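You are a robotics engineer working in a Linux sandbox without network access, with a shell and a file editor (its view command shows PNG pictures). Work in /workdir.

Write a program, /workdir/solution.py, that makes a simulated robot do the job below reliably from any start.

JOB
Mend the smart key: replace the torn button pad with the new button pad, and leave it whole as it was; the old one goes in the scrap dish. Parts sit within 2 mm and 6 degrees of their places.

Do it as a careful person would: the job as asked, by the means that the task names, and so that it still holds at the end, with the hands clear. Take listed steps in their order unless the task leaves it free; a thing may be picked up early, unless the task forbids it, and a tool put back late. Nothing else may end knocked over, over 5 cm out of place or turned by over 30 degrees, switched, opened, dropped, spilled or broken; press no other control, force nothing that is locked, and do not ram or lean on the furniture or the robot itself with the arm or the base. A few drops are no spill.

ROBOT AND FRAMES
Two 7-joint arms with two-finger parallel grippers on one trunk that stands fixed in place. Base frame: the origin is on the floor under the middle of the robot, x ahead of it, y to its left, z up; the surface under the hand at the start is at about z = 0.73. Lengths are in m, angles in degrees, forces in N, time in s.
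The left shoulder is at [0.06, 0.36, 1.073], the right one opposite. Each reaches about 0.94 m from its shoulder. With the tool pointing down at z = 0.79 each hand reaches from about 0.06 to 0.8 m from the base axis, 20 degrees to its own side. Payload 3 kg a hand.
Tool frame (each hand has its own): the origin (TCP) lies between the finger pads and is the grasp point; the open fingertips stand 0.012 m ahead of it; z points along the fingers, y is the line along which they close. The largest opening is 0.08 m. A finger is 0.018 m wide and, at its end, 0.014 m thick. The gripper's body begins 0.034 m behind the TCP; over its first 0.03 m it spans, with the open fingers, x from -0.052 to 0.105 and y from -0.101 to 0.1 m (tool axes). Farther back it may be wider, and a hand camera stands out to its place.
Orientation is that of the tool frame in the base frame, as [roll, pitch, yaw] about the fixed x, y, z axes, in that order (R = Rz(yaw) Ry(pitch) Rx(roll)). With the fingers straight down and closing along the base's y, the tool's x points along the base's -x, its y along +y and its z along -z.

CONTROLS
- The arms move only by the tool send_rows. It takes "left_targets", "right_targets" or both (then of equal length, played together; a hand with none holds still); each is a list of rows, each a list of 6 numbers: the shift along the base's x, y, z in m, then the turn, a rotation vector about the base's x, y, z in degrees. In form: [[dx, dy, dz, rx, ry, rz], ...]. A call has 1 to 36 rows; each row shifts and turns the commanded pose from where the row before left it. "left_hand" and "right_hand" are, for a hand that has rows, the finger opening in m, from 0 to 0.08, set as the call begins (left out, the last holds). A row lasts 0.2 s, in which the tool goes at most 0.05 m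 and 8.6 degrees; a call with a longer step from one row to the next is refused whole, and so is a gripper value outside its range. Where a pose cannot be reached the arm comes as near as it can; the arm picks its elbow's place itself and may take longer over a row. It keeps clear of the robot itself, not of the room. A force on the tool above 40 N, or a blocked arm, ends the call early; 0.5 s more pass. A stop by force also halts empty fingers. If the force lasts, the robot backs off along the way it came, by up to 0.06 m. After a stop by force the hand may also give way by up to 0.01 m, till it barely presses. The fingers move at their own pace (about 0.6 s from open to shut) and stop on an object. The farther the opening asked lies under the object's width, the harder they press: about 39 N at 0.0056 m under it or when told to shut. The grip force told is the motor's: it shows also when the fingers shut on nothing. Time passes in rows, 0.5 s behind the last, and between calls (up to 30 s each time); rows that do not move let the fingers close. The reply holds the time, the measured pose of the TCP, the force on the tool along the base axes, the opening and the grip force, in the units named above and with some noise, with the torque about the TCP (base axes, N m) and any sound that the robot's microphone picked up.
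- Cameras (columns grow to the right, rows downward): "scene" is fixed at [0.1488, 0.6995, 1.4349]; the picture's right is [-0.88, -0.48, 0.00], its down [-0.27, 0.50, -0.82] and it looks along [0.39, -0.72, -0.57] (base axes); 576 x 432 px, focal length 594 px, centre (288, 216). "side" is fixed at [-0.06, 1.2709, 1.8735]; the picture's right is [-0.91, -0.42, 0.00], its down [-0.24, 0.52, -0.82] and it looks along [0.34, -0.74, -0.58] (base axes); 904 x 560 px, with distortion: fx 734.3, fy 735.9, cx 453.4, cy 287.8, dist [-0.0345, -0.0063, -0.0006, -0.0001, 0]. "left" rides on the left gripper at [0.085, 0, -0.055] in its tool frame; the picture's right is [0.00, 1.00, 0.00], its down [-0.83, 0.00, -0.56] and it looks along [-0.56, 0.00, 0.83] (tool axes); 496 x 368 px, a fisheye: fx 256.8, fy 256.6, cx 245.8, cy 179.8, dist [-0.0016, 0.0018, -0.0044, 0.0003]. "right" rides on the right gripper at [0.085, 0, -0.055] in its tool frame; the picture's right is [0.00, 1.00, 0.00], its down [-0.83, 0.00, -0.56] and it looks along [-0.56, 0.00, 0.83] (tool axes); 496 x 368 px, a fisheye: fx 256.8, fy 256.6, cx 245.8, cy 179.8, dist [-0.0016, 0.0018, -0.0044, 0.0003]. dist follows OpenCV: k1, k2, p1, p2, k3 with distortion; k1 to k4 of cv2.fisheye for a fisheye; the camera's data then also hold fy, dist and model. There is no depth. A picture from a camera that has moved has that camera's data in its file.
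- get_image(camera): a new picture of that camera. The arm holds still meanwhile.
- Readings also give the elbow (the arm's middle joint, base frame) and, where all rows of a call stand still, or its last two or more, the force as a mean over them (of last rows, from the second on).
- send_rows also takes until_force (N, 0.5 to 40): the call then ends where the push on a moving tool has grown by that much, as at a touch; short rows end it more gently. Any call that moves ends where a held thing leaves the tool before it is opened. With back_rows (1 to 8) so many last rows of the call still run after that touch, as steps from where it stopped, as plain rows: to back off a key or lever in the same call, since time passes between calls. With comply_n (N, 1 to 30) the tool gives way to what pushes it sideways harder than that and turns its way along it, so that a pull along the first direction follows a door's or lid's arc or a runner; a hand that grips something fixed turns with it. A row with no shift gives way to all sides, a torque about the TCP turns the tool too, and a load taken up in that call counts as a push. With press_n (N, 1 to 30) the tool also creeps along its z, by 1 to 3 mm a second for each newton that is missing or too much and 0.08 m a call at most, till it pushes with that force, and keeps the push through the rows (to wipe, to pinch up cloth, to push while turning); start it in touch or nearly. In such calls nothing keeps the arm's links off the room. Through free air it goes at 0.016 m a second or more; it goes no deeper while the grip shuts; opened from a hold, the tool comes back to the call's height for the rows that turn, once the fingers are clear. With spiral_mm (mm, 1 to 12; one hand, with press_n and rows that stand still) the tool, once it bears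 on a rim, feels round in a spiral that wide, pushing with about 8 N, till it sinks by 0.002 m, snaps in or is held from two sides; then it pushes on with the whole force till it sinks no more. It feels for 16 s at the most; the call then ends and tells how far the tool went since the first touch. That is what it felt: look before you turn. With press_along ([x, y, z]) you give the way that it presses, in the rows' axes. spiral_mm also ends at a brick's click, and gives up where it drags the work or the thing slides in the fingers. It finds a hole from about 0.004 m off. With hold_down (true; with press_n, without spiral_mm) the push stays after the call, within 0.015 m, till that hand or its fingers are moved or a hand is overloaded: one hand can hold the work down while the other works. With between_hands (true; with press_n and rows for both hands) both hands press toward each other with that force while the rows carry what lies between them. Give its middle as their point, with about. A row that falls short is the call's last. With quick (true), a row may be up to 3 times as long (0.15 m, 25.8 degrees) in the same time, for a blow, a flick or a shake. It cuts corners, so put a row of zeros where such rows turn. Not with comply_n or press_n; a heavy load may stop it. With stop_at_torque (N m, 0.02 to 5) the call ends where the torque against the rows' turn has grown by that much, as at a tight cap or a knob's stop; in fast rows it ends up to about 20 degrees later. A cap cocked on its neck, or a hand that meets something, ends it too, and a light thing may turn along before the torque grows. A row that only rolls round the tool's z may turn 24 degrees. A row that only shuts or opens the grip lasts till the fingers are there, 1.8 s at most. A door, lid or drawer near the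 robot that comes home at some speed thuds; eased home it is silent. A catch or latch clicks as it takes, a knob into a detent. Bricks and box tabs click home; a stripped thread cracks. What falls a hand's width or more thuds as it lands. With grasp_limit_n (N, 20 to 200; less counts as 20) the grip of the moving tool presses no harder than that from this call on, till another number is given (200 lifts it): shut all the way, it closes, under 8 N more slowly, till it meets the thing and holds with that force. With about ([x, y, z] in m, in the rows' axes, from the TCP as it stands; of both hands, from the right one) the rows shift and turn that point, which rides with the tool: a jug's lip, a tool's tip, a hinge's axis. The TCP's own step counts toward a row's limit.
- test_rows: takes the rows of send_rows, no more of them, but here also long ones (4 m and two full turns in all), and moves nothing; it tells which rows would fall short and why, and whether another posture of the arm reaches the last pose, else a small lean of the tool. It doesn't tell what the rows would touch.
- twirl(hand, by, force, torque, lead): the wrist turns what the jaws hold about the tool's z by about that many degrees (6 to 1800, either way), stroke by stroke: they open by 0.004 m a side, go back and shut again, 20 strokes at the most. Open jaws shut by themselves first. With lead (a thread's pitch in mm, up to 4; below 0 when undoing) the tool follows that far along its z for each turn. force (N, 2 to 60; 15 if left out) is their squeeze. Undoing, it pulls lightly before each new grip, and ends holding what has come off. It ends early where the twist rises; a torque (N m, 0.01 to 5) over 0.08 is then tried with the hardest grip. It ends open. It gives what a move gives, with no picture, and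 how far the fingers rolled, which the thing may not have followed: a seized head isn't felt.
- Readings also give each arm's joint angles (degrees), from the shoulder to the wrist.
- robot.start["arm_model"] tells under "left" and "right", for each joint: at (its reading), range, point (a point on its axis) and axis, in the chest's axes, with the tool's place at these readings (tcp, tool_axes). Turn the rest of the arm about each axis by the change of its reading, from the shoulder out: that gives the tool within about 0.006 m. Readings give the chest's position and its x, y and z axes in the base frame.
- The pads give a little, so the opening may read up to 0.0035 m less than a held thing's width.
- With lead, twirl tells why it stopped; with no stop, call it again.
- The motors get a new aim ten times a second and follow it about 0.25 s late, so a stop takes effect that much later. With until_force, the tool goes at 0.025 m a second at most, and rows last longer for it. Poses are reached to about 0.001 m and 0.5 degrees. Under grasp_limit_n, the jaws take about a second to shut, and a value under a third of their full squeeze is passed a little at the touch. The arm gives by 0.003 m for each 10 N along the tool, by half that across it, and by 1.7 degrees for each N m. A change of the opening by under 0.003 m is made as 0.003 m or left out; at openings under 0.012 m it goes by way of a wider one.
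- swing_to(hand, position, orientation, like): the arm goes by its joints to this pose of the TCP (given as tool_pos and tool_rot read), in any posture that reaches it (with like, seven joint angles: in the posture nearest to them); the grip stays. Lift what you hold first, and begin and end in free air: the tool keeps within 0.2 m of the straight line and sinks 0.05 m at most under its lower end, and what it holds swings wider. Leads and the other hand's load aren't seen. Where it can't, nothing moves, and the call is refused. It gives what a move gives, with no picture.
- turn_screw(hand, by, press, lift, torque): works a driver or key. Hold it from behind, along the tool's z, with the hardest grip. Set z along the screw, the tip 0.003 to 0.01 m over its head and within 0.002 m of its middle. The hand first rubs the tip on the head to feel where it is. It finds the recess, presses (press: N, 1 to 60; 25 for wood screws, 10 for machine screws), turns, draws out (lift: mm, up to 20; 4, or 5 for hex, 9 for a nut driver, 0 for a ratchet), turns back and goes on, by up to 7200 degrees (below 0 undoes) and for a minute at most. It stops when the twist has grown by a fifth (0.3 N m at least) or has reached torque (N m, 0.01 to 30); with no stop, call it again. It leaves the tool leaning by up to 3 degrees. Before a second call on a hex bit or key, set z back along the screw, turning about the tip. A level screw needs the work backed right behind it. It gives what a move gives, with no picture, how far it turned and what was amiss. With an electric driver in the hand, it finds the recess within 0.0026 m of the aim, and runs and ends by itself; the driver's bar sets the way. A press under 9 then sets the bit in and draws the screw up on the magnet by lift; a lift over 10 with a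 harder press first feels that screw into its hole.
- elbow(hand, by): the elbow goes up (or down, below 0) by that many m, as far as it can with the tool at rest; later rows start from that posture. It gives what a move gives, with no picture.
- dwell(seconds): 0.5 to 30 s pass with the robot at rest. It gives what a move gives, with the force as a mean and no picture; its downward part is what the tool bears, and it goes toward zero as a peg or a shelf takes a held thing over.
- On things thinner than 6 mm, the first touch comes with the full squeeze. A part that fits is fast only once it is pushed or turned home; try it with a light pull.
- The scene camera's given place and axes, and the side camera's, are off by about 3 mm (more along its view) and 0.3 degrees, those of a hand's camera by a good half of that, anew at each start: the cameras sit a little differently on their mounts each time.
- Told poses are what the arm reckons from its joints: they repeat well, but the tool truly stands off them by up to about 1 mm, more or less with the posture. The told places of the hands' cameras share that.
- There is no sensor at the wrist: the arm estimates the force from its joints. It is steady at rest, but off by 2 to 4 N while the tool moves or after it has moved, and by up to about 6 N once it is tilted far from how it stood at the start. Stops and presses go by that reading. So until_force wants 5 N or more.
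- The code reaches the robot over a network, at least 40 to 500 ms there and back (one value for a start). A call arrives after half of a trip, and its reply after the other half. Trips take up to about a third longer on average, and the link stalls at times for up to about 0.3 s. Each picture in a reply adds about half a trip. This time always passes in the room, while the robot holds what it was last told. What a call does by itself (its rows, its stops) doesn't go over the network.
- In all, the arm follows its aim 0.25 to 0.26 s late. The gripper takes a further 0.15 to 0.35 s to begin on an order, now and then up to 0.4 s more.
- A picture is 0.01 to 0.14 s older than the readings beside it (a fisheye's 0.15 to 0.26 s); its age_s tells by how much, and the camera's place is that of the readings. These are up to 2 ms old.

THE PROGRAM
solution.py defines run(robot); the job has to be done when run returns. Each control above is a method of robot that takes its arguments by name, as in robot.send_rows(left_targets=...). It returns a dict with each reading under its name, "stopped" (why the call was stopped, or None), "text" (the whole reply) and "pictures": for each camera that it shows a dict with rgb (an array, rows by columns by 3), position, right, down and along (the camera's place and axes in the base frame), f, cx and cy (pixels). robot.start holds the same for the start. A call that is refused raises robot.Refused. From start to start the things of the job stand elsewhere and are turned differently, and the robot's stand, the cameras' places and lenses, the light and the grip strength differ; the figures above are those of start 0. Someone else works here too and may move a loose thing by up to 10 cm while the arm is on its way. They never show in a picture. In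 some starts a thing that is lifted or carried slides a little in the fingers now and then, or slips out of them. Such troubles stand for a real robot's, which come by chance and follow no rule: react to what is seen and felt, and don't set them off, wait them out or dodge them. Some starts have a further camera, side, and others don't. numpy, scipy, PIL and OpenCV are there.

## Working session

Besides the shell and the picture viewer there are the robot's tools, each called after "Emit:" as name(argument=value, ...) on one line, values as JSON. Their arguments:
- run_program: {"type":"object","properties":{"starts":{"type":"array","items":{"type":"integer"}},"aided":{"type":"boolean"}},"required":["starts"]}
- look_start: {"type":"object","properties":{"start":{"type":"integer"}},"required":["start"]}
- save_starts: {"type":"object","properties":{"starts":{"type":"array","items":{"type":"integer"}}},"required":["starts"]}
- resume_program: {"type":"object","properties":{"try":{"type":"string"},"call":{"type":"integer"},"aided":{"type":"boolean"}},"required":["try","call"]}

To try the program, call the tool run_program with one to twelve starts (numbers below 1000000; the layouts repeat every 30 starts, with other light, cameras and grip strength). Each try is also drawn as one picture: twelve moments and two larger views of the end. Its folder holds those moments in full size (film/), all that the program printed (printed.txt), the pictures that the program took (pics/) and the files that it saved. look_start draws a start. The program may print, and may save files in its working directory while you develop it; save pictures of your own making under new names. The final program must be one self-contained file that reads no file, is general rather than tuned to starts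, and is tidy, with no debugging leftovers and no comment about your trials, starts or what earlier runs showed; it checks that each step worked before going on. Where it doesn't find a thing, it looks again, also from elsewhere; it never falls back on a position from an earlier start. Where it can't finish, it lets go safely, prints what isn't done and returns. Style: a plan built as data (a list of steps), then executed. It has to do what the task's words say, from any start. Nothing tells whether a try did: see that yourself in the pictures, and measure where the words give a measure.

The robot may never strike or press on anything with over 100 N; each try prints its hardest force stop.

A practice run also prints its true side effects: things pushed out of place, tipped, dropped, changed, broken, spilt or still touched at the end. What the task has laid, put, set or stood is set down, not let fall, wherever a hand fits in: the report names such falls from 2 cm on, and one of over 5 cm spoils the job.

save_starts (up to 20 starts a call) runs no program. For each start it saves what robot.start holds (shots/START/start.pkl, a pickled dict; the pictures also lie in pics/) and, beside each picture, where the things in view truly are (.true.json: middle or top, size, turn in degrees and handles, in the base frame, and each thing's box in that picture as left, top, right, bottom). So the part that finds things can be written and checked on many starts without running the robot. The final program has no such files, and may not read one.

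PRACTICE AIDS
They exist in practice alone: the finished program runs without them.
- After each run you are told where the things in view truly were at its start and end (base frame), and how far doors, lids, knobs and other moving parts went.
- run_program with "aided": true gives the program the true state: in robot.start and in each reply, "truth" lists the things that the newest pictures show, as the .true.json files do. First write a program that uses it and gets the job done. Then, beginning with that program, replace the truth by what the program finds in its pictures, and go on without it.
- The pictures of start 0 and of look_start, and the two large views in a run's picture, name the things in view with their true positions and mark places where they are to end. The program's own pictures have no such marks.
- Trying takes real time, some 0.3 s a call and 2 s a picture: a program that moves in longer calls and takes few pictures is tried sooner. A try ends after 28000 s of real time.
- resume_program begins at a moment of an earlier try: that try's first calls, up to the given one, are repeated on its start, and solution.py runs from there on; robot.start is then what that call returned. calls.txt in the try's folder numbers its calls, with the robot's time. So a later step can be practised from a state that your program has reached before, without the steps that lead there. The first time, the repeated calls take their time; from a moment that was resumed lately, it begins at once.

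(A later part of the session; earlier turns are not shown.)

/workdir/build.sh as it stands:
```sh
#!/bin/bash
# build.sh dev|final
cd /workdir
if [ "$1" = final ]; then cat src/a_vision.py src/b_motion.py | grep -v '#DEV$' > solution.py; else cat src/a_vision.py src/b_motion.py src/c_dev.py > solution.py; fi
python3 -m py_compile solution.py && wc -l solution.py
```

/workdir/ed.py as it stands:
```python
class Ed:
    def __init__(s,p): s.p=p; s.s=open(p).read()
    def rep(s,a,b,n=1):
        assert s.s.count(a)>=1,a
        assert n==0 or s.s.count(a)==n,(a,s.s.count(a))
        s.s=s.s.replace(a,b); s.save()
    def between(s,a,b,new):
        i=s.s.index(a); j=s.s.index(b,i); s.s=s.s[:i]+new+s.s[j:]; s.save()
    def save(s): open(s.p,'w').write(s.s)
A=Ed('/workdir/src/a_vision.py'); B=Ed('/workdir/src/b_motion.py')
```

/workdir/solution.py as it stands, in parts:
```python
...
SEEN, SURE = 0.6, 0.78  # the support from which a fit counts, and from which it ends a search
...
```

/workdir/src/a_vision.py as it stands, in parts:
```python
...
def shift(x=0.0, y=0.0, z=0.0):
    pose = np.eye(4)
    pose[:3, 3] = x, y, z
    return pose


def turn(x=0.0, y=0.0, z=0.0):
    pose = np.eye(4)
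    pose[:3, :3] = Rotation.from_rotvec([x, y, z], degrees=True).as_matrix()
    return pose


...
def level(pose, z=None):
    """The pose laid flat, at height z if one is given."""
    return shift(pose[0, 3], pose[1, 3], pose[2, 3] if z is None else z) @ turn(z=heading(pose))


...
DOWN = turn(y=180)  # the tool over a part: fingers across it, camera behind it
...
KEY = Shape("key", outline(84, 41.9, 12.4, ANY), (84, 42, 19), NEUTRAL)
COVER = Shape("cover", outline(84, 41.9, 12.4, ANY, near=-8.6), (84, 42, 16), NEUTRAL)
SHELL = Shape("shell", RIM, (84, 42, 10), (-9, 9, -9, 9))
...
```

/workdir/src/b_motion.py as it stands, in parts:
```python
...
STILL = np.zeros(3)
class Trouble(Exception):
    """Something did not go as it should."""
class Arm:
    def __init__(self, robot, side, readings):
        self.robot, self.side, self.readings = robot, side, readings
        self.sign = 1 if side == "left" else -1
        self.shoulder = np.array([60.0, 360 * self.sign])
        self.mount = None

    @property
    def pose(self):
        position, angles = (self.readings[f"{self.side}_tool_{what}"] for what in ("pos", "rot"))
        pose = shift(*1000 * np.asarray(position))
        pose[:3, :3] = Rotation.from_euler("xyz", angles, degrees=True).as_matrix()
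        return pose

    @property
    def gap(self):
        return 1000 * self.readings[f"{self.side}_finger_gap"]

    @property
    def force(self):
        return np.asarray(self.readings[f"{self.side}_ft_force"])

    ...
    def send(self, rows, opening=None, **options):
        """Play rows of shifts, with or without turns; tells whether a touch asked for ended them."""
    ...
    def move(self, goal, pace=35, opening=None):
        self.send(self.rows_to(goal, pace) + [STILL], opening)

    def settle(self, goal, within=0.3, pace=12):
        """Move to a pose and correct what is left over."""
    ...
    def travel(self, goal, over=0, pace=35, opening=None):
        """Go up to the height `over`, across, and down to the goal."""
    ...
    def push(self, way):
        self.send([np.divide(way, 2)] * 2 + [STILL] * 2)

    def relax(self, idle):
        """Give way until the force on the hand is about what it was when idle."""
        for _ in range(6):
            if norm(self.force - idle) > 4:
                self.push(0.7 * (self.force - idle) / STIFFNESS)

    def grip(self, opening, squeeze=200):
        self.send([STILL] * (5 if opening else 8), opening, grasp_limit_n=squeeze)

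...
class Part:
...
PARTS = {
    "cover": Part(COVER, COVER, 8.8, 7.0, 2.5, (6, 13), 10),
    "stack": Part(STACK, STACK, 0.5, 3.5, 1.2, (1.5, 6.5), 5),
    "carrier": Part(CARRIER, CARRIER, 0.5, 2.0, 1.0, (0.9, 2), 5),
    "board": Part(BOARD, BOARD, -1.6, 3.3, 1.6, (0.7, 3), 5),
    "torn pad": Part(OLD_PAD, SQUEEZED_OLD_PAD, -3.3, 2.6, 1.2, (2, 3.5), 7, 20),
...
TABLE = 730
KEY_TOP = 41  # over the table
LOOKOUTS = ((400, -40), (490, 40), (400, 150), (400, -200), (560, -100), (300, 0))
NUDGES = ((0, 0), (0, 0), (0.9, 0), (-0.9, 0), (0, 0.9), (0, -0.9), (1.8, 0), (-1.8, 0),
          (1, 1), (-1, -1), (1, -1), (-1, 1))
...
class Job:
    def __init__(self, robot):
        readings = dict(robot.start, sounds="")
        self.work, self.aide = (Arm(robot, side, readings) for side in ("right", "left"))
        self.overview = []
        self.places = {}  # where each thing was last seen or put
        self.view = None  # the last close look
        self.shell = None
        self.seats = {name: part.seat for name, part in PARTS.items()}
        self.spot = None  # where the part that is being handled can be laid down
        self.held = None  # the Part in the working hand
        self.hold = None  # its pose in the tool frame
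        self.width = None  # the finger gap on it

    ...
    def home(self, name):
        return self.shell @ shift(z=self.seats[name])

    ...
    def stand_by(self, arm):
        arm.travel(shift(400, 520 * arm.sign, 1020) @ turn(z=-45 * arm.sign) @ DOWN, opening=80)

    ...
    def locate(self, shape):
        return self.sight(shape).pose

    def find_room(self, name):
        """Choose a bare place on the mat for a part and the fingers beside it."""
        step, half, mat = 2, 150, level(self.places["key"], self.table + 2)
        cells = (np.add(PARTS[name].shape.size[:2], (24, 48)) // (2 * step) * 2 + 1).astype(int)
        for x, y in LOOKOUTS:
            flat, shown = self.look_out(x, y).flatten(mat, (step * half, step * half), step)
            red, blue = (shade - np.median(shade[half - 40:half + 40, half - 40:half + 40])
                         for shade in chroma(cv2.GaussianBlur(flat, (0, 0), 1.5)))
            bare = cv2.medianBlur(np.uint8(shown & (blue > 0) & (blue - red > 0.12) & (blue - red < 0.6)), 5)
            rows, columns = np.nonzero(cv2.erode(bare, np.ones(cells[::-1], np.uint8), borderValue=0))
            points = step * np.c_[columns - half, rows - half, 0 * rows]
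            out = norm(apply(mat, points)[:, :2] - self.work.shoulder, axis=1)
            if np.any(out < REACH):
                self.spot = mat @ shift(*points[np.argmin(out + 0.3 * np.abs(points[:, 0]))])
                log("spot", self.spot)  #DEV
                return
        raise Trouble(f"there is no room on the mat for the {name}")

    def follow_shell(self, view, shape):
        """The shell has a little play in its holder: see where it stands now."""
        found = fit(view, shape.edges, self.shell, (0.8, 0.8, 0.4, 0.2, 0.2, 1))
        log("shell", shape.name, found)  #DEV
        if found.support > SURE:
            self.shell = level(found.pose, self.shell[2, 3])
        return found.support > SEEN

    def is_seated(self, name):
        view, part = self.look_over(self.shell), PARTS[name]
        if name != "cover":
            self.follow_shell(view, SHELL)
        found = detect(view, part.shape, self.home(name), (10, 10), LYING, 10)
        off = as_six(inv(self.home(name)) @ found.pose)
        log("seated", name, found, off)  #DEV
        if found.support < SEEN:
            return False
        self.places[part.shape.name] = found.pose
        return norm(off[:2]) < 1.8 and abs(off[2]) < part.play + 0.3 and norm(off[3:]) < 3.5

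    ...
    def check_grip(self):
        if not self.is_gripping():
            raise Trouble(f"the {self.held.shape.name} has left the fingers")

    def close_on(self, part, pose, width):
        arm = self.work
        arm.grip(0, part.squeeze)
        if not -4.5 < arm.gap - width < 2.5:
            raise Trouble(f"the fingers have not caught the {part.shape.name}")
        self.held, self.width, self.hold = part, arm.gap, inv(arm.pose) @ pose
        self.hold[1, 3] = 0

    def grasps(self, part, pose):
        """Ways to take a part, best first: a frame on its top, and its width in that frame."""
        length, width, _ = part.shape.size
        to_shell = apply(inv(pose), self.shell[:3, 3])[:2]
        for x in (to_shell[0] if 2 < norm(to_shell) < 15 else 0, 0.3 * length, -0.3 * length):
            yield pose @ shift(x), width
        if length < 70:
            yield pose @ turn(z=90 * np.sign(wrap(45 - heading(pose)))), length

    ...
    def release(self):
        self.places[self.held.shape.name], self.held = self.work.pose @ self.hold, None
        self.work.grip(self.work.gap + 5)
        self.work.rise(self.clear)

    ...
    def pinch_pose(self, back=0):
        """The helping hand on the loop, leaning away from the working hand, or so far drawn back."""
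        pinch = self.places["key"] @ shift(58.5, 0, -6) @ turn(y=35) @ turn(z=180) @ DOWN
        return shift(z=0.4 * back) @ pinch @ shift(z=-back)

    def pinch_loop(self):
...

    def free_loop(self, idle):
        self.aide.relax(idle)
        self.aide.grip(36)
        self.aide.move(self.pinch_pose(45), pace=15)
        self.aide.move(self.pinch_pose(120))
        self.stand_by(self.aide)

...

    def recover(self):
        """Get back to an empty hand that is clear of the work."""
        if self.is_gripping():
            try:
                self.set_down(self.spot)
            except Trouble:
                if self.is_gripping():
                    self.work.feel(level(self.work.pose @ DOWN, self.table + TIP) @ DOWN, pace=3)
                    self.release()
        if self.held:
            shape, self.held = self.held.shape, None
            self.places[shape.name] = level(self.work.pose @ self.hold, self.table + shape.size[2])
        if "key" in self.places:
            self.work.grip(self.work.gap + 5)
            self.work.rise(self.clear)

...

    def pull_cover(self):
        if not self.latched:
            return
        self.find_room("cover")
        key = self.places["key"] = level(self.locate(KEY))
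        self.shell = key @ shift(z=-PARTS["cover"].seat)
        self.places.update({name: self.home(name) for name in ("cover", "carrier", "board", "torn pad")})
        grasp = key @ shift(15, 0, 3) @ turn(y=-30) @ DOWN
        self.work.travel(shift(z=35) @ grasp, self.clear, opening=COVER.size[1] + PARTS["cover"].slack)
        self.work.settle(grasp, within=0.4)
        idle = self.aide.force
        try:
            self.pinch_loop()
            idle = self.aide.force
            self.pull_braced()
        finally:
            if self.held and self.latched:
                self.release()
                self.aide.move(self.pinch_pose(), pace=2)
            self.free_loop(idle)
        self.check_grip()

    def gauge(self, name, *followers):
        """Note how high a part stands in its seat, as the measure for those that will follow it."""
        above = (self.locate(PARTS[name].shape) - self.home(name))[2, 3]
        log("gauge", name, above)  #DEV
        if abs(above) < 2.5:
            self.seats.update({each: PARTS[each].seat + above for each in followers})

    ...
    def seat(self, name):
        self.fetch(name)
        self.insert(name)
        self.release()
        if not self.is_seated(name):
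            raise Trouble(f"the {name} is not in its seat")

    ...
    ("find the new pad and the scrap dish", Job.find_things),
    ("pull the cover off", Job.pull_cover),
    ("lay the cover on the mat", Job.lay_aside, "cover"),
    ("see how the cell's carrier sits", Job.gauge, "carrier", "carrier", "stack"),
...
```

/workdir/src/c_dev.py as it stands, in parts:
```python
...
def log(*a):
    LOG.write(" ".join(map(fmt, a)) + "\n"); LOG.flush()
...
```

```bash
cd /workdir && python3 - <<'EOF'
exec(open('/workdir/ed.py').read())
B.rep('''            bare = cv2.medianBlur(np.uint8(shown & (blue > 0) & (blue - red > 0.12) & (blue - red < 0.6)), 5)
''','''            bare = cv2.medianBlur(np.uint8(shown & (blue > 0) & (np.abs(blue - red - MAT_HUE) < 0.12)), 5)
''')
B.rep('(24, 48)) //','(26, 62)) //')
B.rep('''KEY_TOP = 41  # over the table
''','''KEY_TOP = 41  # over the table
MAT_HUE = 0.31  # log(blue / red) of the mat, over that of the table
''')
B.rep('if length < 70:','if length < 78:')
B.rep('''    "cover": Part(COVER, COVER, 8.8, 7.0, 2.5, (6, 13), 10),
''','''    "key": Part(KEY, COVER, 8.8, 4.5, 1.0, (6, 13), 10),
    "cover": Part(COVER, COVER, 8.8, 7.0, 2.5, (6, 13), 10),
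''')
B.rep('''        if name != "cover":
            self.follow_shell(view, SHELL)''','''        if part.in_hand is not COVER:
            self.follow_shell(view, SHELL)''')
B.between('    def free_loop(self, idle):','    def recover(self):','''    def free_loop(self):
        self.aide.grip(36)
        self.aide.move(self.pinch_pose(45), pace=15)
        self.aide.move(self.pinch_pose(120))
        self.stand_by(self.aide)

    def pull_braced(self):
        """Pull the cover up while the helping hand holds the shell down and against its end peg."""
        work, aide, key = self.work, self.aide, self.places["key"]
        work_idle, aide_idle, free = work.force, aide.force, False
        try:
            aide.push(key[:3, :3] @ (-9, 0, -3))
            self.close_on(PARTS["cover"], key, COVER.size[1])
            work.send([(0, 0, 3)] * 4 + [STILL] * 2)
            log("pull", work.pose[2, 3] - key[2, 3], work.force - work_idle, aide.force - aide_idle, self.latched)  #DEV
            free = not self.latched and work_idle[2] - work.force[2] < 5
        finally:
            aide.relax(aide_idle)
            if self.held and not free:
                work.relax(work_idle)
                self.release()
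            aide.settle(self.pinch_pose(), within=0.8, pace=2)
        if not free:
            raise Trouble("the cover does not come off")

''')
B.between('    def pull_cover(self):','    def gauge(self','''    def pull_cover(self):
        """Grip the cover toward the loop, but within the gaps in the shell's sides, and pull."""
        if not self.latched:
            return
        if self.shell is not None and not self.is_seated("key"):
            self.seat("key")
        self.find_room("cover")
        key = self.places["key"] = level(self.locate(KEY))
        self.shell = key @ shift(z=-PARTS["cover"].seat)
        self.places.update({name: self.home(name) for name in ("cover", "carrier", "board", "torn pad")})
        grasp = key @ shift(8.5, 0, 4.5) @ turn(y=-27) @ DOWN
        self.work.travel(shift(z=35) @ grasp, self.clear, opening=COVER.size[1] + PARTS["cover"].slack)
        self.work.settle(grasp, within=0.4)
        try:
            self.pinch_loop()
            self.pull_braced()
        finally:
            self.free_loop()
        self.check_grip()

''')
EOF
grep -n '"key"' src/b_motion.py
```

```text
149:    "key": Part(KEY, COVER, 8.8, 4.5, 1.0, (6, 13), 10),
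193:        return self.places["key"][2, 3] - KEY_TOP
244:        around = [squared(level(pose, self.table)) for pose in (last, self.places["key"])]
291:        step, half, mat = 2, 150, level(self.places["key"], self.table + 2)
523:        pinch = self.places["key"] @ shift(58.5, 0, -6) @ turn(y=35) @ turn(z=180) @ DOWN
545:        work, aide, key = self.work, self.aide, self.places["key"]
574:        if "key" in self.places:
591:            log("key", found)  #DEV
593:                self.places["key"] = level(found.pose) @ turn(z=180 * (found.pose[1, 0] * self.work.sign > 0))
594:                found = self.measure(KEY, self.places["key"])
596:                    self.places["key"] = level(found.pose)
602:        key, lead = self.places["key"], 0
613:        self.places["key"] = key @ turn(z=180 * (lead < 0))
614:        if self.places["key"][1, 0] * self.aide.sign < 0:
620:        plane = level(self.places["key"], self.table + 20)
636:        if self.shell is not None and not self.is_seated("key"):
637:            self.seat("key")
639:        key = self.places["key"] = level(self.locate(KEY))
744:        if "key" in self.places:
```

```bash
cd /workdir && python3 - <<'EOF'
exec(open('/workdir/ed.py').read())
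B.rep('''    @property
    def table(self):
        return self.places["key"][2, 3] - KEY_TOP

''','')
B.rep('''        self.shell = None
''','''        self.table = TABLE
        self.shell = None  # the middle of its rim
''')
B.rep('level(self.places["key"], self.table + 2)','level(self.shell, self.table + 2)')
B.rep('pinch = self.places["key"] @ shift(58.5','pinch = self.home("key") @ shift(58.5')
B.rep('work, aide, key = self.work, self.aide, self.places["key"]','work, aide, key = self.work, self.aide, self.home("key")')
B.between('    def pull_cover(self):','        self.work.travel(shift(z=35) @ grasp','''    def measure_key(self):
        key = level(self.locate(KEY))
        self.table, self.shell = key[2, 3] - KEY_TOP, key @ shift(z=-self.seats["key"])
        self.places.update({name: self.home(name) for name in ("carrier", "board", "torn pad")})

    def pull_cover(self):
        """Grip the cover toward the loop, but within the gaps in the shell's sides, and pull."""
        if not self.latched:
            return
        self.find_room("cover")
        if not self.is_seated("key"):
            self.seat("key")
        self.shell = level(self.places["key"], self.shell[2, 3])
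        self.places["cover"] = self.home("cover")
        grasp = self.home("cover") @ shift(8.5, 0, 4.5) @ turn(y=-27) @ DOWN
''')
B.rep('''    ("pull the cover off", Job.pull_cover),
''','''    ("measure the key from close by", Job.measure_key),
    ("pull the cover off", Job.pull_cover),
''')
EOF
sed -n '/def find_key/,/def gauge/p' src/b_motion.py
cat > src/x_short.py <<'EOF'

PLAN = PLAN[:7]
EOF
./build.sh dev; cat src/x_short.py >> solution.py
```

```text
    def find_key(self):
        """Look down on the table till two pictures agree on a key, then make sure from close by."""
        self.work.calibrate()
        self.stand_by(self.aide)
        self.overview = [self.look_out(*LOOKOUTS[0])]
        for x, y in LOOKOUTS[1:]:
            view = self.look_out(x, y)
            found = best_of(detect(view, KEY, rough.pose, (8, 8), (3, 3, 0.5, 0.3, 0.3, 3), 4)
                            for other in self.overview
                            for rough in candidates(other, KEY, shift(500, 0, TABLE + KEY_TOP), (220, 250), count=6))
            self.overview.append(view)
            log("key", found)  #DEV
            if found.support > SURE:
                self.places["key"] = level(found.pose) @ turn(z=180 * (found.pose[1, 0] * self.work.sign > 0))
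                found = self.measure(KEY, self.places["key"])
                if found.support > SURE:
                    self.places["key"] = level(found.pose)
                    return
        raise Trouble("the key is nowhere to be seen")

    def find_loop(self):
        """See which end of the key has the loop; the hand on that side will hold it."""
        key, lead = self.places["key"], 0
        from_side = (self.look_over(key @ turn(z=90 * self.work.sign), ahead, 50) for ahead in (40, 10, 55))
        for view in chain(self.overview, from_side):
            seen = fit(view, KEY.edges, key, (1, 1, 0.5, 0.2, 0.2, 1)).pose
            front, back = (fit(view, LOOP, seen @ turn(z=z), np.full(6, 0.3)).support for z in (0, 180))
            lead += front - back
            log("loop", front, back)  #DEV
            if abs(lead) > 0.5:
                break
        else:
            raise Trouble("the key's loop cannot be made out")
        self.places["key"] = key @ turn(z=180 * (lead < 0))
        if self.places["key"][1, 0] * self.aide.sign < 0:
            self.aide.calibrate()
            self.stand_by(self.work)
            self.work, self.aide = self.aide, self.work

    def find_things(self):
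        plane = level(self.places["key"], self.table + 20)
        for view in chain(self.overview, (self.look_out(x, y) for x, y in LOOKOUTS)):
            for shape in (NEW_PAD, DISH):
                if shape.name not in self.places:
                    found = detect(view, shape, plane, (200, 280), (5, 5, 2, 0.5, 0.5, 5))
                    log("wide", shape.name, found)  #DEV
                    if found.support > SEEN:
                        self.places[shape.name] = level(found.pose)
            if {NEW_PAD.name, DISH.name} <= set(self.places):
                return
        raise Trouble("the new pad or the scrap dish is nowhere to be seen")

    def measure_key(self):
        key = level(self.locate(KEY))
        self.table, self.shell = key[2, 3] - KEY_TOP, key @ shift(z=-self.seats["key"])
        self.places.update({name: self.home(name) for name in ("carrier", "board", "torn pad")})

    def pull_cover(self):
        """Grip the cover toward the loop, but within the gaps in the shell's sides, and pull."""
        if not self.latched:
            return
        self.find_room("cover")
        if not self.is_seated("key"):
            self.seat("key")
        self.shell = level(self.places["key"], self.shell[2, 3])
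        self.places["cover"] = self.home("cover")
        grasp = self.home("cover") @ shift(8.5, 0, 4.5) @ turn(y=-27) @ DOWN
        self.work.travel(shift(z=35) @ grasp, self.clear, opening=COVER.size[1] + PARTS["cover"].slack)
        self.work.settle(grasp, within=0.4)
        try:
            self.pinch_loop()
            self.pull_braced()
        finally:
            self.free_loop()
        self.check_grip()

    def gauge(self, name, *followers):
1179 solution.py
```

```bash
cd /workdir && python3 - <<'EOF'
exec(open('/workdir/ed.py').read())
B.rep('''            if found.support > SURE:
                self.places["key"] = level(found.pose) @ turn(''','''            if found.support > SURE:
                self.table = found.pose[2, 3] - KEY_TOP
                self.places["key"] = level(found.pose) @ turn(''')
EOF
printf '\nPLAN = PLAN[:6]\n' > src/x_short.py; ./build.sh dev; cat src/x_short.py >> solution.py
```

```text
1180 solution.py
```

Emit:
run_program(starts=[40,49,51,52,53,56], aided=true)

```text
start 40: the program ran to its end; ended at 115 s after 64 calls; force stops 0; side effects: none; picture: runs/041_start40/film.png
truly, at the start (base frame, m): new button pad middle [0.33, -0.104, 0.747], turned -55.0 degrees; smart key cover middle [0.465, -0.06, 0.763], turned -90.0 degrees; scrap top [0.554, -0.085, 0.734], turned -81.0 degrees; polishing cloth middle [0.507, 0.303, 0.755], its own corners [[0.464, 0.278, 0.748], [0.518, 0.205, 0.733], [0.56, 0.301, 0.733], [0.444, 0.416, 0.733]], 22% lying open; open plastic bag middle [0.8, -0.245, 0.789]; smart key leaflet middle [0.804, 0.06, 0.863], turned -88.0 degrees; scrap dish middle [0.554, -0.085, 0.74], turned -81.0 degrees; smart key shell middle [0.465, -0.053, 0.757],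 turned -90.0 degrees; small plastic bag middle [0.808, -0.352, 0.744]; small plastic bag middle [0.813, -0.435, 0.744]; pad rest middle [0.33, -0.104, 0.738], turned -55.0 degrees; yellow screwdriver middle [0.795, -0.558, 0.75], turned 92.0 degrees
truly, at the end (base frame, m): new button pad middle [0.33, -0.104, 0.747], turned -55.0 degrees; smart key circuit board middle [0.464, -0.06, 0.761], turned -90.0 degrees; cell carrier middle [0.465, -0.06, 0.763], turned -90.0 degrees; large coin cell middle [0.465, -0.074, 0.765], turned -90.0 degrees; smart key cover middle [0.336, 0.092, 0.74], turned -90.0 degrees; scrap top [0.554, -0.085, 0.734], turned -81.0 degrees; polishing cloth middle [0.507, 0.303, 0.755], its own corners [[0.464, 0.278, 0.748], [0.518, 0.205, 0.733], [0.56, 0.301, 0.733], [0.444, 0.416, 0.733]], 22% lying open; smart key shell middle [0.464, -0.054, 0.757], turned -90.0 degrees; pad rest middle [0.33, -0.104, 0.738], turned -55.0 degrees; care kit case middle [0.45, 0.595, 0.744], turned -90.0 degrees; scrap dish middle [0.554, -0.085, 0.74], turned -81.0 degrees
The key is mended.

start 49: the program ran to its end; ended at 95 s after 60 calls; force stops 0; side effects: none; picture: runs/041_start49/film.png
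truly, at the start (base frame, m): new button pad middle [0.503, 0.011, 0.747], turned -102.0 degrees; smart key cover middle [0.615, -0.01, 0.763], turned -90.0 degrees; scrap top [0.714, -0.034, 0.734], turned 148.0 degrees; polishing cloth middle [0.657, 0.353, 0.755], its own corners [[0.614, 0.328, 0.748], [0.668, 0.255, 0.733], [0.71, 0.351, 0.733], [0.594, 0.466, 0.733]], 22% lying open; scrap dish middle [0.714, -0.034, 0.74], turned 148.0 degrees; smart key shell middle [0.615, -0.003, 0.757], turned -90.0 degrees; open plastic bag middle [0.95, -0.195, 0.789]; pad rest middle [0.503, 0.011, 0.738], turned -102.0 degrees; small plastic bag middle [0.958, -0.302, 0.744]; small plastic bag middle [0.963, -0.385, 0.744]
truly, at the end (base frame, m): new button pad middle [0.503, 0.011, 0.747], turned -102.0 degrees; smart key cover middle [0.469, 0.144, 0.74], turned -90.0 degrees; scrap top [0.714, -0.034, 0.734], turned 148.0 degrees; pad rest middle [0.503, 0.011, 0.738], turned -102.0 degrees; polishing cloth middle [0.657, 0.353, 0.755], its own corners [[0.614, 0.328, 0.748], [0.668, 0.255, 0.733], [0.71, 0.351, 0.733], [0.594, 0.466, 0.733]], 22% lying open; smart key shell middle [0.615, -0.004, 0.757], turned -91.0 degrees; care kit case middle [0.6, 0.645, 0.744], turned -90.0 degrees; scrap dish middle [0.714, -0.034, 0.74], turned 148.0 degrees
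The key is mended.

start 51: the program ran to its end; ended at 121 s after 64 calls; force stops 0; side effects: none; picture: runs/041_start51/film.png
truly, at the start (base frame, m): new button pad middle [0.402, 0.036, 0.747], turned -88.0 degrees; smart key cover middle [0.515, -0.01, 0.763], turned -90.0 degrees; scrap top [0.602, 0.014, 0.734], turned 107.0 degrees; open plastic bag middle [0.85, -0.195, 0.789]; smart key shell middle [0.515, -0.003, 0.757], turned -90.0 degrees; polishing cloth middle [0.557, 0.353, 0.755], its own corners [[0.514, 0.328, 0.748], [0.568, 0.255, 0.733], [0.61, 0.351, 0.733], [0.494, 0.466, 0.733]], 22% lying open; small plastic bag middle [0.858, -0.302, 0.744]; scrap dish middle [0.602, 0.014, 0.74], turned 107.0 degrees; small plastic bag middle [0.863, -0.385, 0.744]; pad rest middle [0.402, 0.036, 0.738], turned -88.0 degrees; smart key leaflet middle [0.858, 0.184, 0.863], turned -88.0 degrees; yellow screwdriver middle [0.845, -0.508, 0.75], turned 92.0 degrees; blue screwdriver middle [0.886, -0.505, 0.749], turned 98.0 degrees
truly, at the end (base frame, m): new button pad middle [0.402, 0.036, 0.747], turned -88.0 degrees; smart key cover middle [0.37, 0.142, 0.74], turned -90.0 degrees; scrap top [0.602, 0.014, 0.734], turned 107.0 degrees; pad rest middle [0.402, 0.036, 0.738], turned -88.0 degrees; smart key shell middle [0.515, -0.004, 0.757], turned -90.0 degrees; polishing cloth middle [0.557, 0.353, 0.755], its own corners [[0.514, 0.328, 0.748], [0.568, 0.255, 0.733], [0.61, 0.351, 0.733], [0.494, 0.466, 0.733]], 22% lying open; scrap dish middle [0.602, 0.014, 0.74], turned 107.0 degrees; care kit case middle [0.5, 0.645, 0.744], turned -90.0 degrees
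The key is mended.

start 52: the program ran to its end; ended at 104 s after 64 calls; force stops 0; side effects: none; picture: runs/041_start52/film.png
truly, at the start (base frame, m): new button pad middle [0.323, -0.102, 0.747], turned -114.0 degrees; smart key cover middle [0.465, -0.06, 0.763], turned -90.0 degrees; scrap top [0.597, -0.081, 0.734], turned -109.0 degrees; smart key leaflet middle [0.793, 0.077, 0.863], turned -90.0 degrees; open plastic bag middle [0.8, -0.245, 0.789]; polishing cloth middle [0.507, 0.303, 0.755], its own corners [[0.464, 0.278, 0.748], [0.518, 0.205, 0.733], [0.56, 0.302, 0.733], [0.444, 0.416, 0.733]], 22% lying open; smart key shell middle [0.465, -0.053, 0.757], turned -90.0 degrees; small plastic bag middle [0.808, -0.352, 0.744]; scrap dish middle [0.597, -0.081, 0.74], turned -109.0 degrees; small plastic bag middle [0.813, -0.435, 0.744]; pad rest middle [0.323, -0.102, 0.738], turned -114.0 degrees; yellow screwdriver middle [0.795, -0.557, 0.75], turned 92.0 degrees
truly, at the end (base frame, m): new button pad middle [0.323, -0.102, 0.747], turned -114.0 degrees; smart key circuit board middle [0.465, -0.06, 0.761], turned -90.0 degrees; cell carrier middle [0.464, -0.06, 0.763], turned -90.0 degrees; large coin cell middle [0.464, -0.074, 0.765], turned -90.0 degrees; smart key cover middle [0.333, 0.094, 0.74], turned -91.0 degrees; scrap top [0.597, -0.081, 0.734], turned -109.0 degrees; polishing cloth middle [0.507, 0.303, 0.755], its own corners [[0.464, 0.278, 0.748], [0.518, 0.205, 0.733], [0.56, 0.302, 0.733], [0.444, 0.416, 0.733]], 22% lying open; smart key shell middle [0.465, -0.054, 0.757], turned -90.0 degrees; pad rest middle [0.323, -0.102, 0.738], turned -114.0 degrees; care kit case middle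 [0.45, 0.595, 0.744], turned -90.0 degrees; scrap dish middle [0.597, -0.081, 0.74], turned -109.0 degrees
The key is mended.

start 53: the program ran to its end; ended at 102 s after 59 calls; force stops 0; side effects: none; picture: runs/041_start53/film.png
truly, at the start (base frame, m): new button pad middle [0.433, -0.01, 0.747], turned -61.0 degrees; smart key cover middle [0.515, -0.01, 0.763], turned -90.0 degrees; scrap top [0.654, -0.003, 0.734], turned -105.0 degrees; polishing cloth middle [0.557, 0.353, 0.755], its own corners [[0.514, 0.328, 0.748], [0.568, 0.255, 0.733], [0.61, 0.351, 0.733], [0.494, 0.466, 0.733]], 22% lying open; smart key shell middle [0.515, -0.003, 0.757], turned -90.0 degrees; pad rest middle [0.433, -0.01, 0.738], turned -61.0 degrees; scrap dish middle [0.654, -0.003, 0.74], turned -105.0 degrees; open plastic bag middle [0.85, -0.195, 0.789]; smart key leaflet middle [0.861, 0.123, 0.863], turned -89.0 degrees; small plastic bag middle [0.858, -0.302, 0.744]; small plastic bag middle [0.863, -0.385, 0.744]
truly, at the end (base frame, m): new button pad middle [0.433, -0.01, 0.747], turned -61.0 degrees; smart key circuit board middle [0.514, -0.01, 0.761], turned -90.0 degrees; cell carrier middle [0.514, -0.011, 0.763], turned -90.0 degrees; large coin cell middle [0.514, -0.025, 0.765], turned -90.0 degrees; smart key cover middle [0.371, 0.142, 0.74], turned -89.0 degrees; scrap top [0.654, -0.003, 0.734], turned -105.0 degrees; pad rest middle [0.433, -0.01, 0.738], turned -61.0 degrees; polishing cloth middle [0.557, 0.353, 0.755], its own corners [[0.514, 0.328, 0.748], [0.568, 0.255, 0.733], [0.61, 0.351, 0.733], [0.494, 0.466, 0.733]], 22% lying open; smart key shell middle [0.515, -0.004, 0.757], turned -90.0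 degrees; care kit case middle [0.5, 0.645, 0.744], turned -90.0 degrees; scrap dish middle [0.654, -0.003, 0.74], turned -105.0 degrees
The key is mended.

start 56: the program ran to its end; ended at 111 s after 62 calls; force stops 0; side effects: none; picture: runs/041_start56/film.png
truly, at the start (base frame, m): new button pad middle [0.497, -0.007, 0.747], turned -78.0 degrees; smart key cover middle [0.565, -0.01, 0.763], turned -90.0 degrees; scrap top [0.652, -0.001, 0.734], turned -71.0 degrees; polishing cloth middle [0.607, 0.353, 0.755], its own corners [[0.564, 0.328, 0.748], [0.618, 0.255, 0.733], [0.66, 0.352, 0.733], [0.544, 0.466, 0.733]], 22% lying open; smart key shell middle [0.565, -0.003, 0.757], turned -90.0 degrees; pad rest middle [0.497, -0.007, 0.738], turned -78.0 degrees; scrap dish middle [0.652, -0.001, 0.74], turned -71.0 degrees; smart key leaflet middle [0.895, 0.155, 0.863], turned -91.0 degrees; open plastic bag middle [0.9, -0.195, 0.789]
truly, at the end (base frame, m): new button pad middle [0.497, -0.007, 0.747], turned -78.0 degrees; smart key cover middle [0.419, 0.143, 0.74], turned -90.0 degrees; scrap top [0.652, -0.001, 0.734], turned -71.0 degrees; pad rest middle [0.497, -0.007, 0.738], turned -78.0 degrees; smart key shell middle [0.564, -0.003, 0.757], turned -90.0 degrees; polishing cloth middle [0.607, 0.353, 0.755], its own corners [[0.564, 0.328, 0.748], [0.618, 0.255, 0.733], [0.66, 0.352, 0.733], [0.544, 0.466, 0.733]], 22% lying open; scrap dish middle [0.652, -0.001, 0.74], turned -71.0 degrees; care kit case middle [0.55, 0.645, 0.744], turned -90.0 degrees
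The key is mended.
```

```bash
cd /workdir && for s in 40 49 51 52 53 56; do echo "--- $s"; sed -n '/== pull the cover/,$p' runs/041_start$s/log.txt | grep -E -A1 "^pull|pop|snap| r n8 .*g 41|^!!|^set down|^seated" | grep -v '^--' | cut -c1-130; done
```

```text
--- 40
seated key [464.9, -59.9, 770.3, 89.8, 0.0, -0.1]@0.94 [0.18, 0.13, -0.05, 0.03, -0.13, 0.05]
      #23 r n2 [465.1, -10.7, 809.3] F [-0.60 -1.30 -0.20] g 60.0/0  
      #41 r n8 [465.3, -51.5, 775.2] F [1.20 -0.30 2.60] g 41.5/26  pop
      #42 r n6 [464.8, -51.5, 787.1] F [-0.30 0.60 -1.10] g 41.5/26  
pull 16.76 [-1.2, 0.4, -1.7] [-3.2, 16.0, 8.9] False
      #43 l n4 [465.7, -2.9, 764.0] F [1.30 5.30 1.60] g 25.0/26  
set down cover [336.2, 96.6, 749.7, 89.6, -0.1, 12.1] [335.8, 96.6, 755.8, 89.7, -0.1, 12.0]
      #59 r n5 [336.3, 105.8, 752.7] F [0.80 0.00 1.30] g 46.6/0  
--- 49
seated key [614.7, -9.6, 770.7, 89.9, -0.2, 0.1]@0.95 [0.09, 0.1, 0.23, -0.22, 0.09, 0.07]
      #23 r n2 [614.6, 40.0, 809.8] F [-1.20 -0.20 -1.10] g 59.8/0  
      #37 r n8 [615.6, -0.7, 775.6] F [2.10 3.10 0.80] g 41.5/31  
      #38 r n6 [614.7, -1.1, 787.6] F [0.30 1.80 -1.00] g 41.1/31  pop
pull 17.16 [0.2, 0.5, -1.0] [-2.9, 15.9, 7.1] False
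      #39 l n4 [615.6, 47.8, 764.3] F [2.20 8.50 1.00] g 24.8/31  
set down cover [468.8, 148.5, 753.2, 89.7, -0.1, 12.3] [469.3, 148.7, 755.9, 89.8, -0.1, 12.0]
      #55 r n5 [468.8, 158.3, 756.3] F [0.80 1.20 0.30] g 46.2/0  
--- 51
seated key [514.9, -9.7, 770.9, 90.0, -0.1, 0.2]@0.98 [-0.22, 0.12, 0.34, -0.06, 0.18, 0.05]
      #23 r n2 [514.9, 41.0, 809.8] F [-1.10 1.20 -2.90] g 60.0/0  
      #41 r n8 [515.2, -0.7, 776.1] F [1.00 1.80 3.30] g 41.4/42  pop
      #42 r n6 [515.1, -0.9, 786.8] F [-0.30 1.00 -2.10] g 41.4/42  
pull 16.23 [-0.6, -0.6, -1.9] [-3.7, 17.2, 9.6] False
      #43 l n4 [515.4, 47.9, 764.2] F [1.20 7.20 1.20] g 24.6/42  
set down cover [369.6, 146.3, 749.1, 90.0, 0.0, 11.7] [369.2, 146.6, 755.9, 90.0, -0.0, 11.9]
      #59 r n5 [369.6, 156.3, 751.9] F [0.00 0.40 -0.50] g 46.4/0  
--- 52
seated key [465.4, -60.3, 770.6, 90.0, 0.1, -0.2]@0.96 [-0.22, -0.1, 0.03, 0.05, -0.18, 0.01]
      #23 r n2 [465.5, -10.7, 810.6] F [-0.20 0.00 1.20] g 60.0/0  
      #42 r n8 [465.8, -52.1, 775.0] F [0.50 -1.90 1.50] g 41.4/38  
      #43 r n6 [464.9, -51.5, 786.4] F [1.00 -0.60 -0.50] g 41.4/38  pop
pull 15.84 [-0.5, 0.0, -2.2] [-4.7, 16.1, 7.4] False
      #44 l n4 [465.7, -2.2, 763.6] F [-1.30 8.00 3.50] g 24.9/37  
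set down cover [333.2, 98.5, 750.5, 89.8, 0.1, 12.3] [333.4, 98.1, 756.1, 89.9, 0.2, 12.1]
      #59 r n5 [333.3, 107.4, 753.1] F [-0.50 0.10 2.70] g 46.5/0  
--- 53
seated key [514.8, -9.6, 770.4, 89.9, -0.1, -0.1]@0.98 [0.33, 0.01, -0.09, -0.08, -0.11, -0.04]
      #23 r n2 [514.6, 40.8, 810.1] F [0.50 -0.50 -1.80] g 60.0/0  
      #34 r n8 [515.4, -0.4, 775.7] F [3.10 -2.00 3.10] g 41.4/40  
      #35 r n6 [514.8, -0.3, 787.6] F [0.90 -1.30 -1.60] g 41.4/40  pop
pull 17.15 [-0.9, -0.2, -0.8] [-2.4, 15.0, 9.4] False
      #36 l n4 [515.3, 48.2, 763.7] F [0.30 7.70 -0.40] g 24.6/40  
set down cover [371.1, 146.5, 750.2, 89.9, -0.1, 12.1] [371.1, 146.3, 755.9, 89.9, -0.0, 12.1]
      #54 r n5 [371.1, 156.9, 753.6] F [2.00 -1.90 -0.10] g 46.4/0  
--- 56
seated key [564.5, -10.4, 770.1, 89.7, -0.1, 0.0]@0.96 [-0.42, -0.09, 0.15, -0.07, 0.04, -0.05]
      #23 r n2 [565.4, 39.3, 809.2] F [0.10 0.20 -0.30] g 60.0/0  
      #38 r n8 [564.6, -2.0, 775.1] F [1.20 -1.30 3.00] g 41.5/37  pop
      #39 r n6 [564.2, -1.9, 787.0] F [1.10 -0.50 1.20] g 41.5/37  
pull 17.01 [1.0, 1.5, -0.9] [-5.6, 14.3, 6.4] False
      #40 l n4 [565.5, 46.7, 764.0] F [2.30 7.40 3.20] g 25.0/37  
set down cover [419.3, 146.5, 749.7, 89.7, -0.0, 11.9] [419.1, 146.6, 755.2, 89.8, 0.0, 11.7]
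      #57 r n5 [419.3, 155.8, 752.9] F [1.00 0.40 1.20] g 46.5/0  
```

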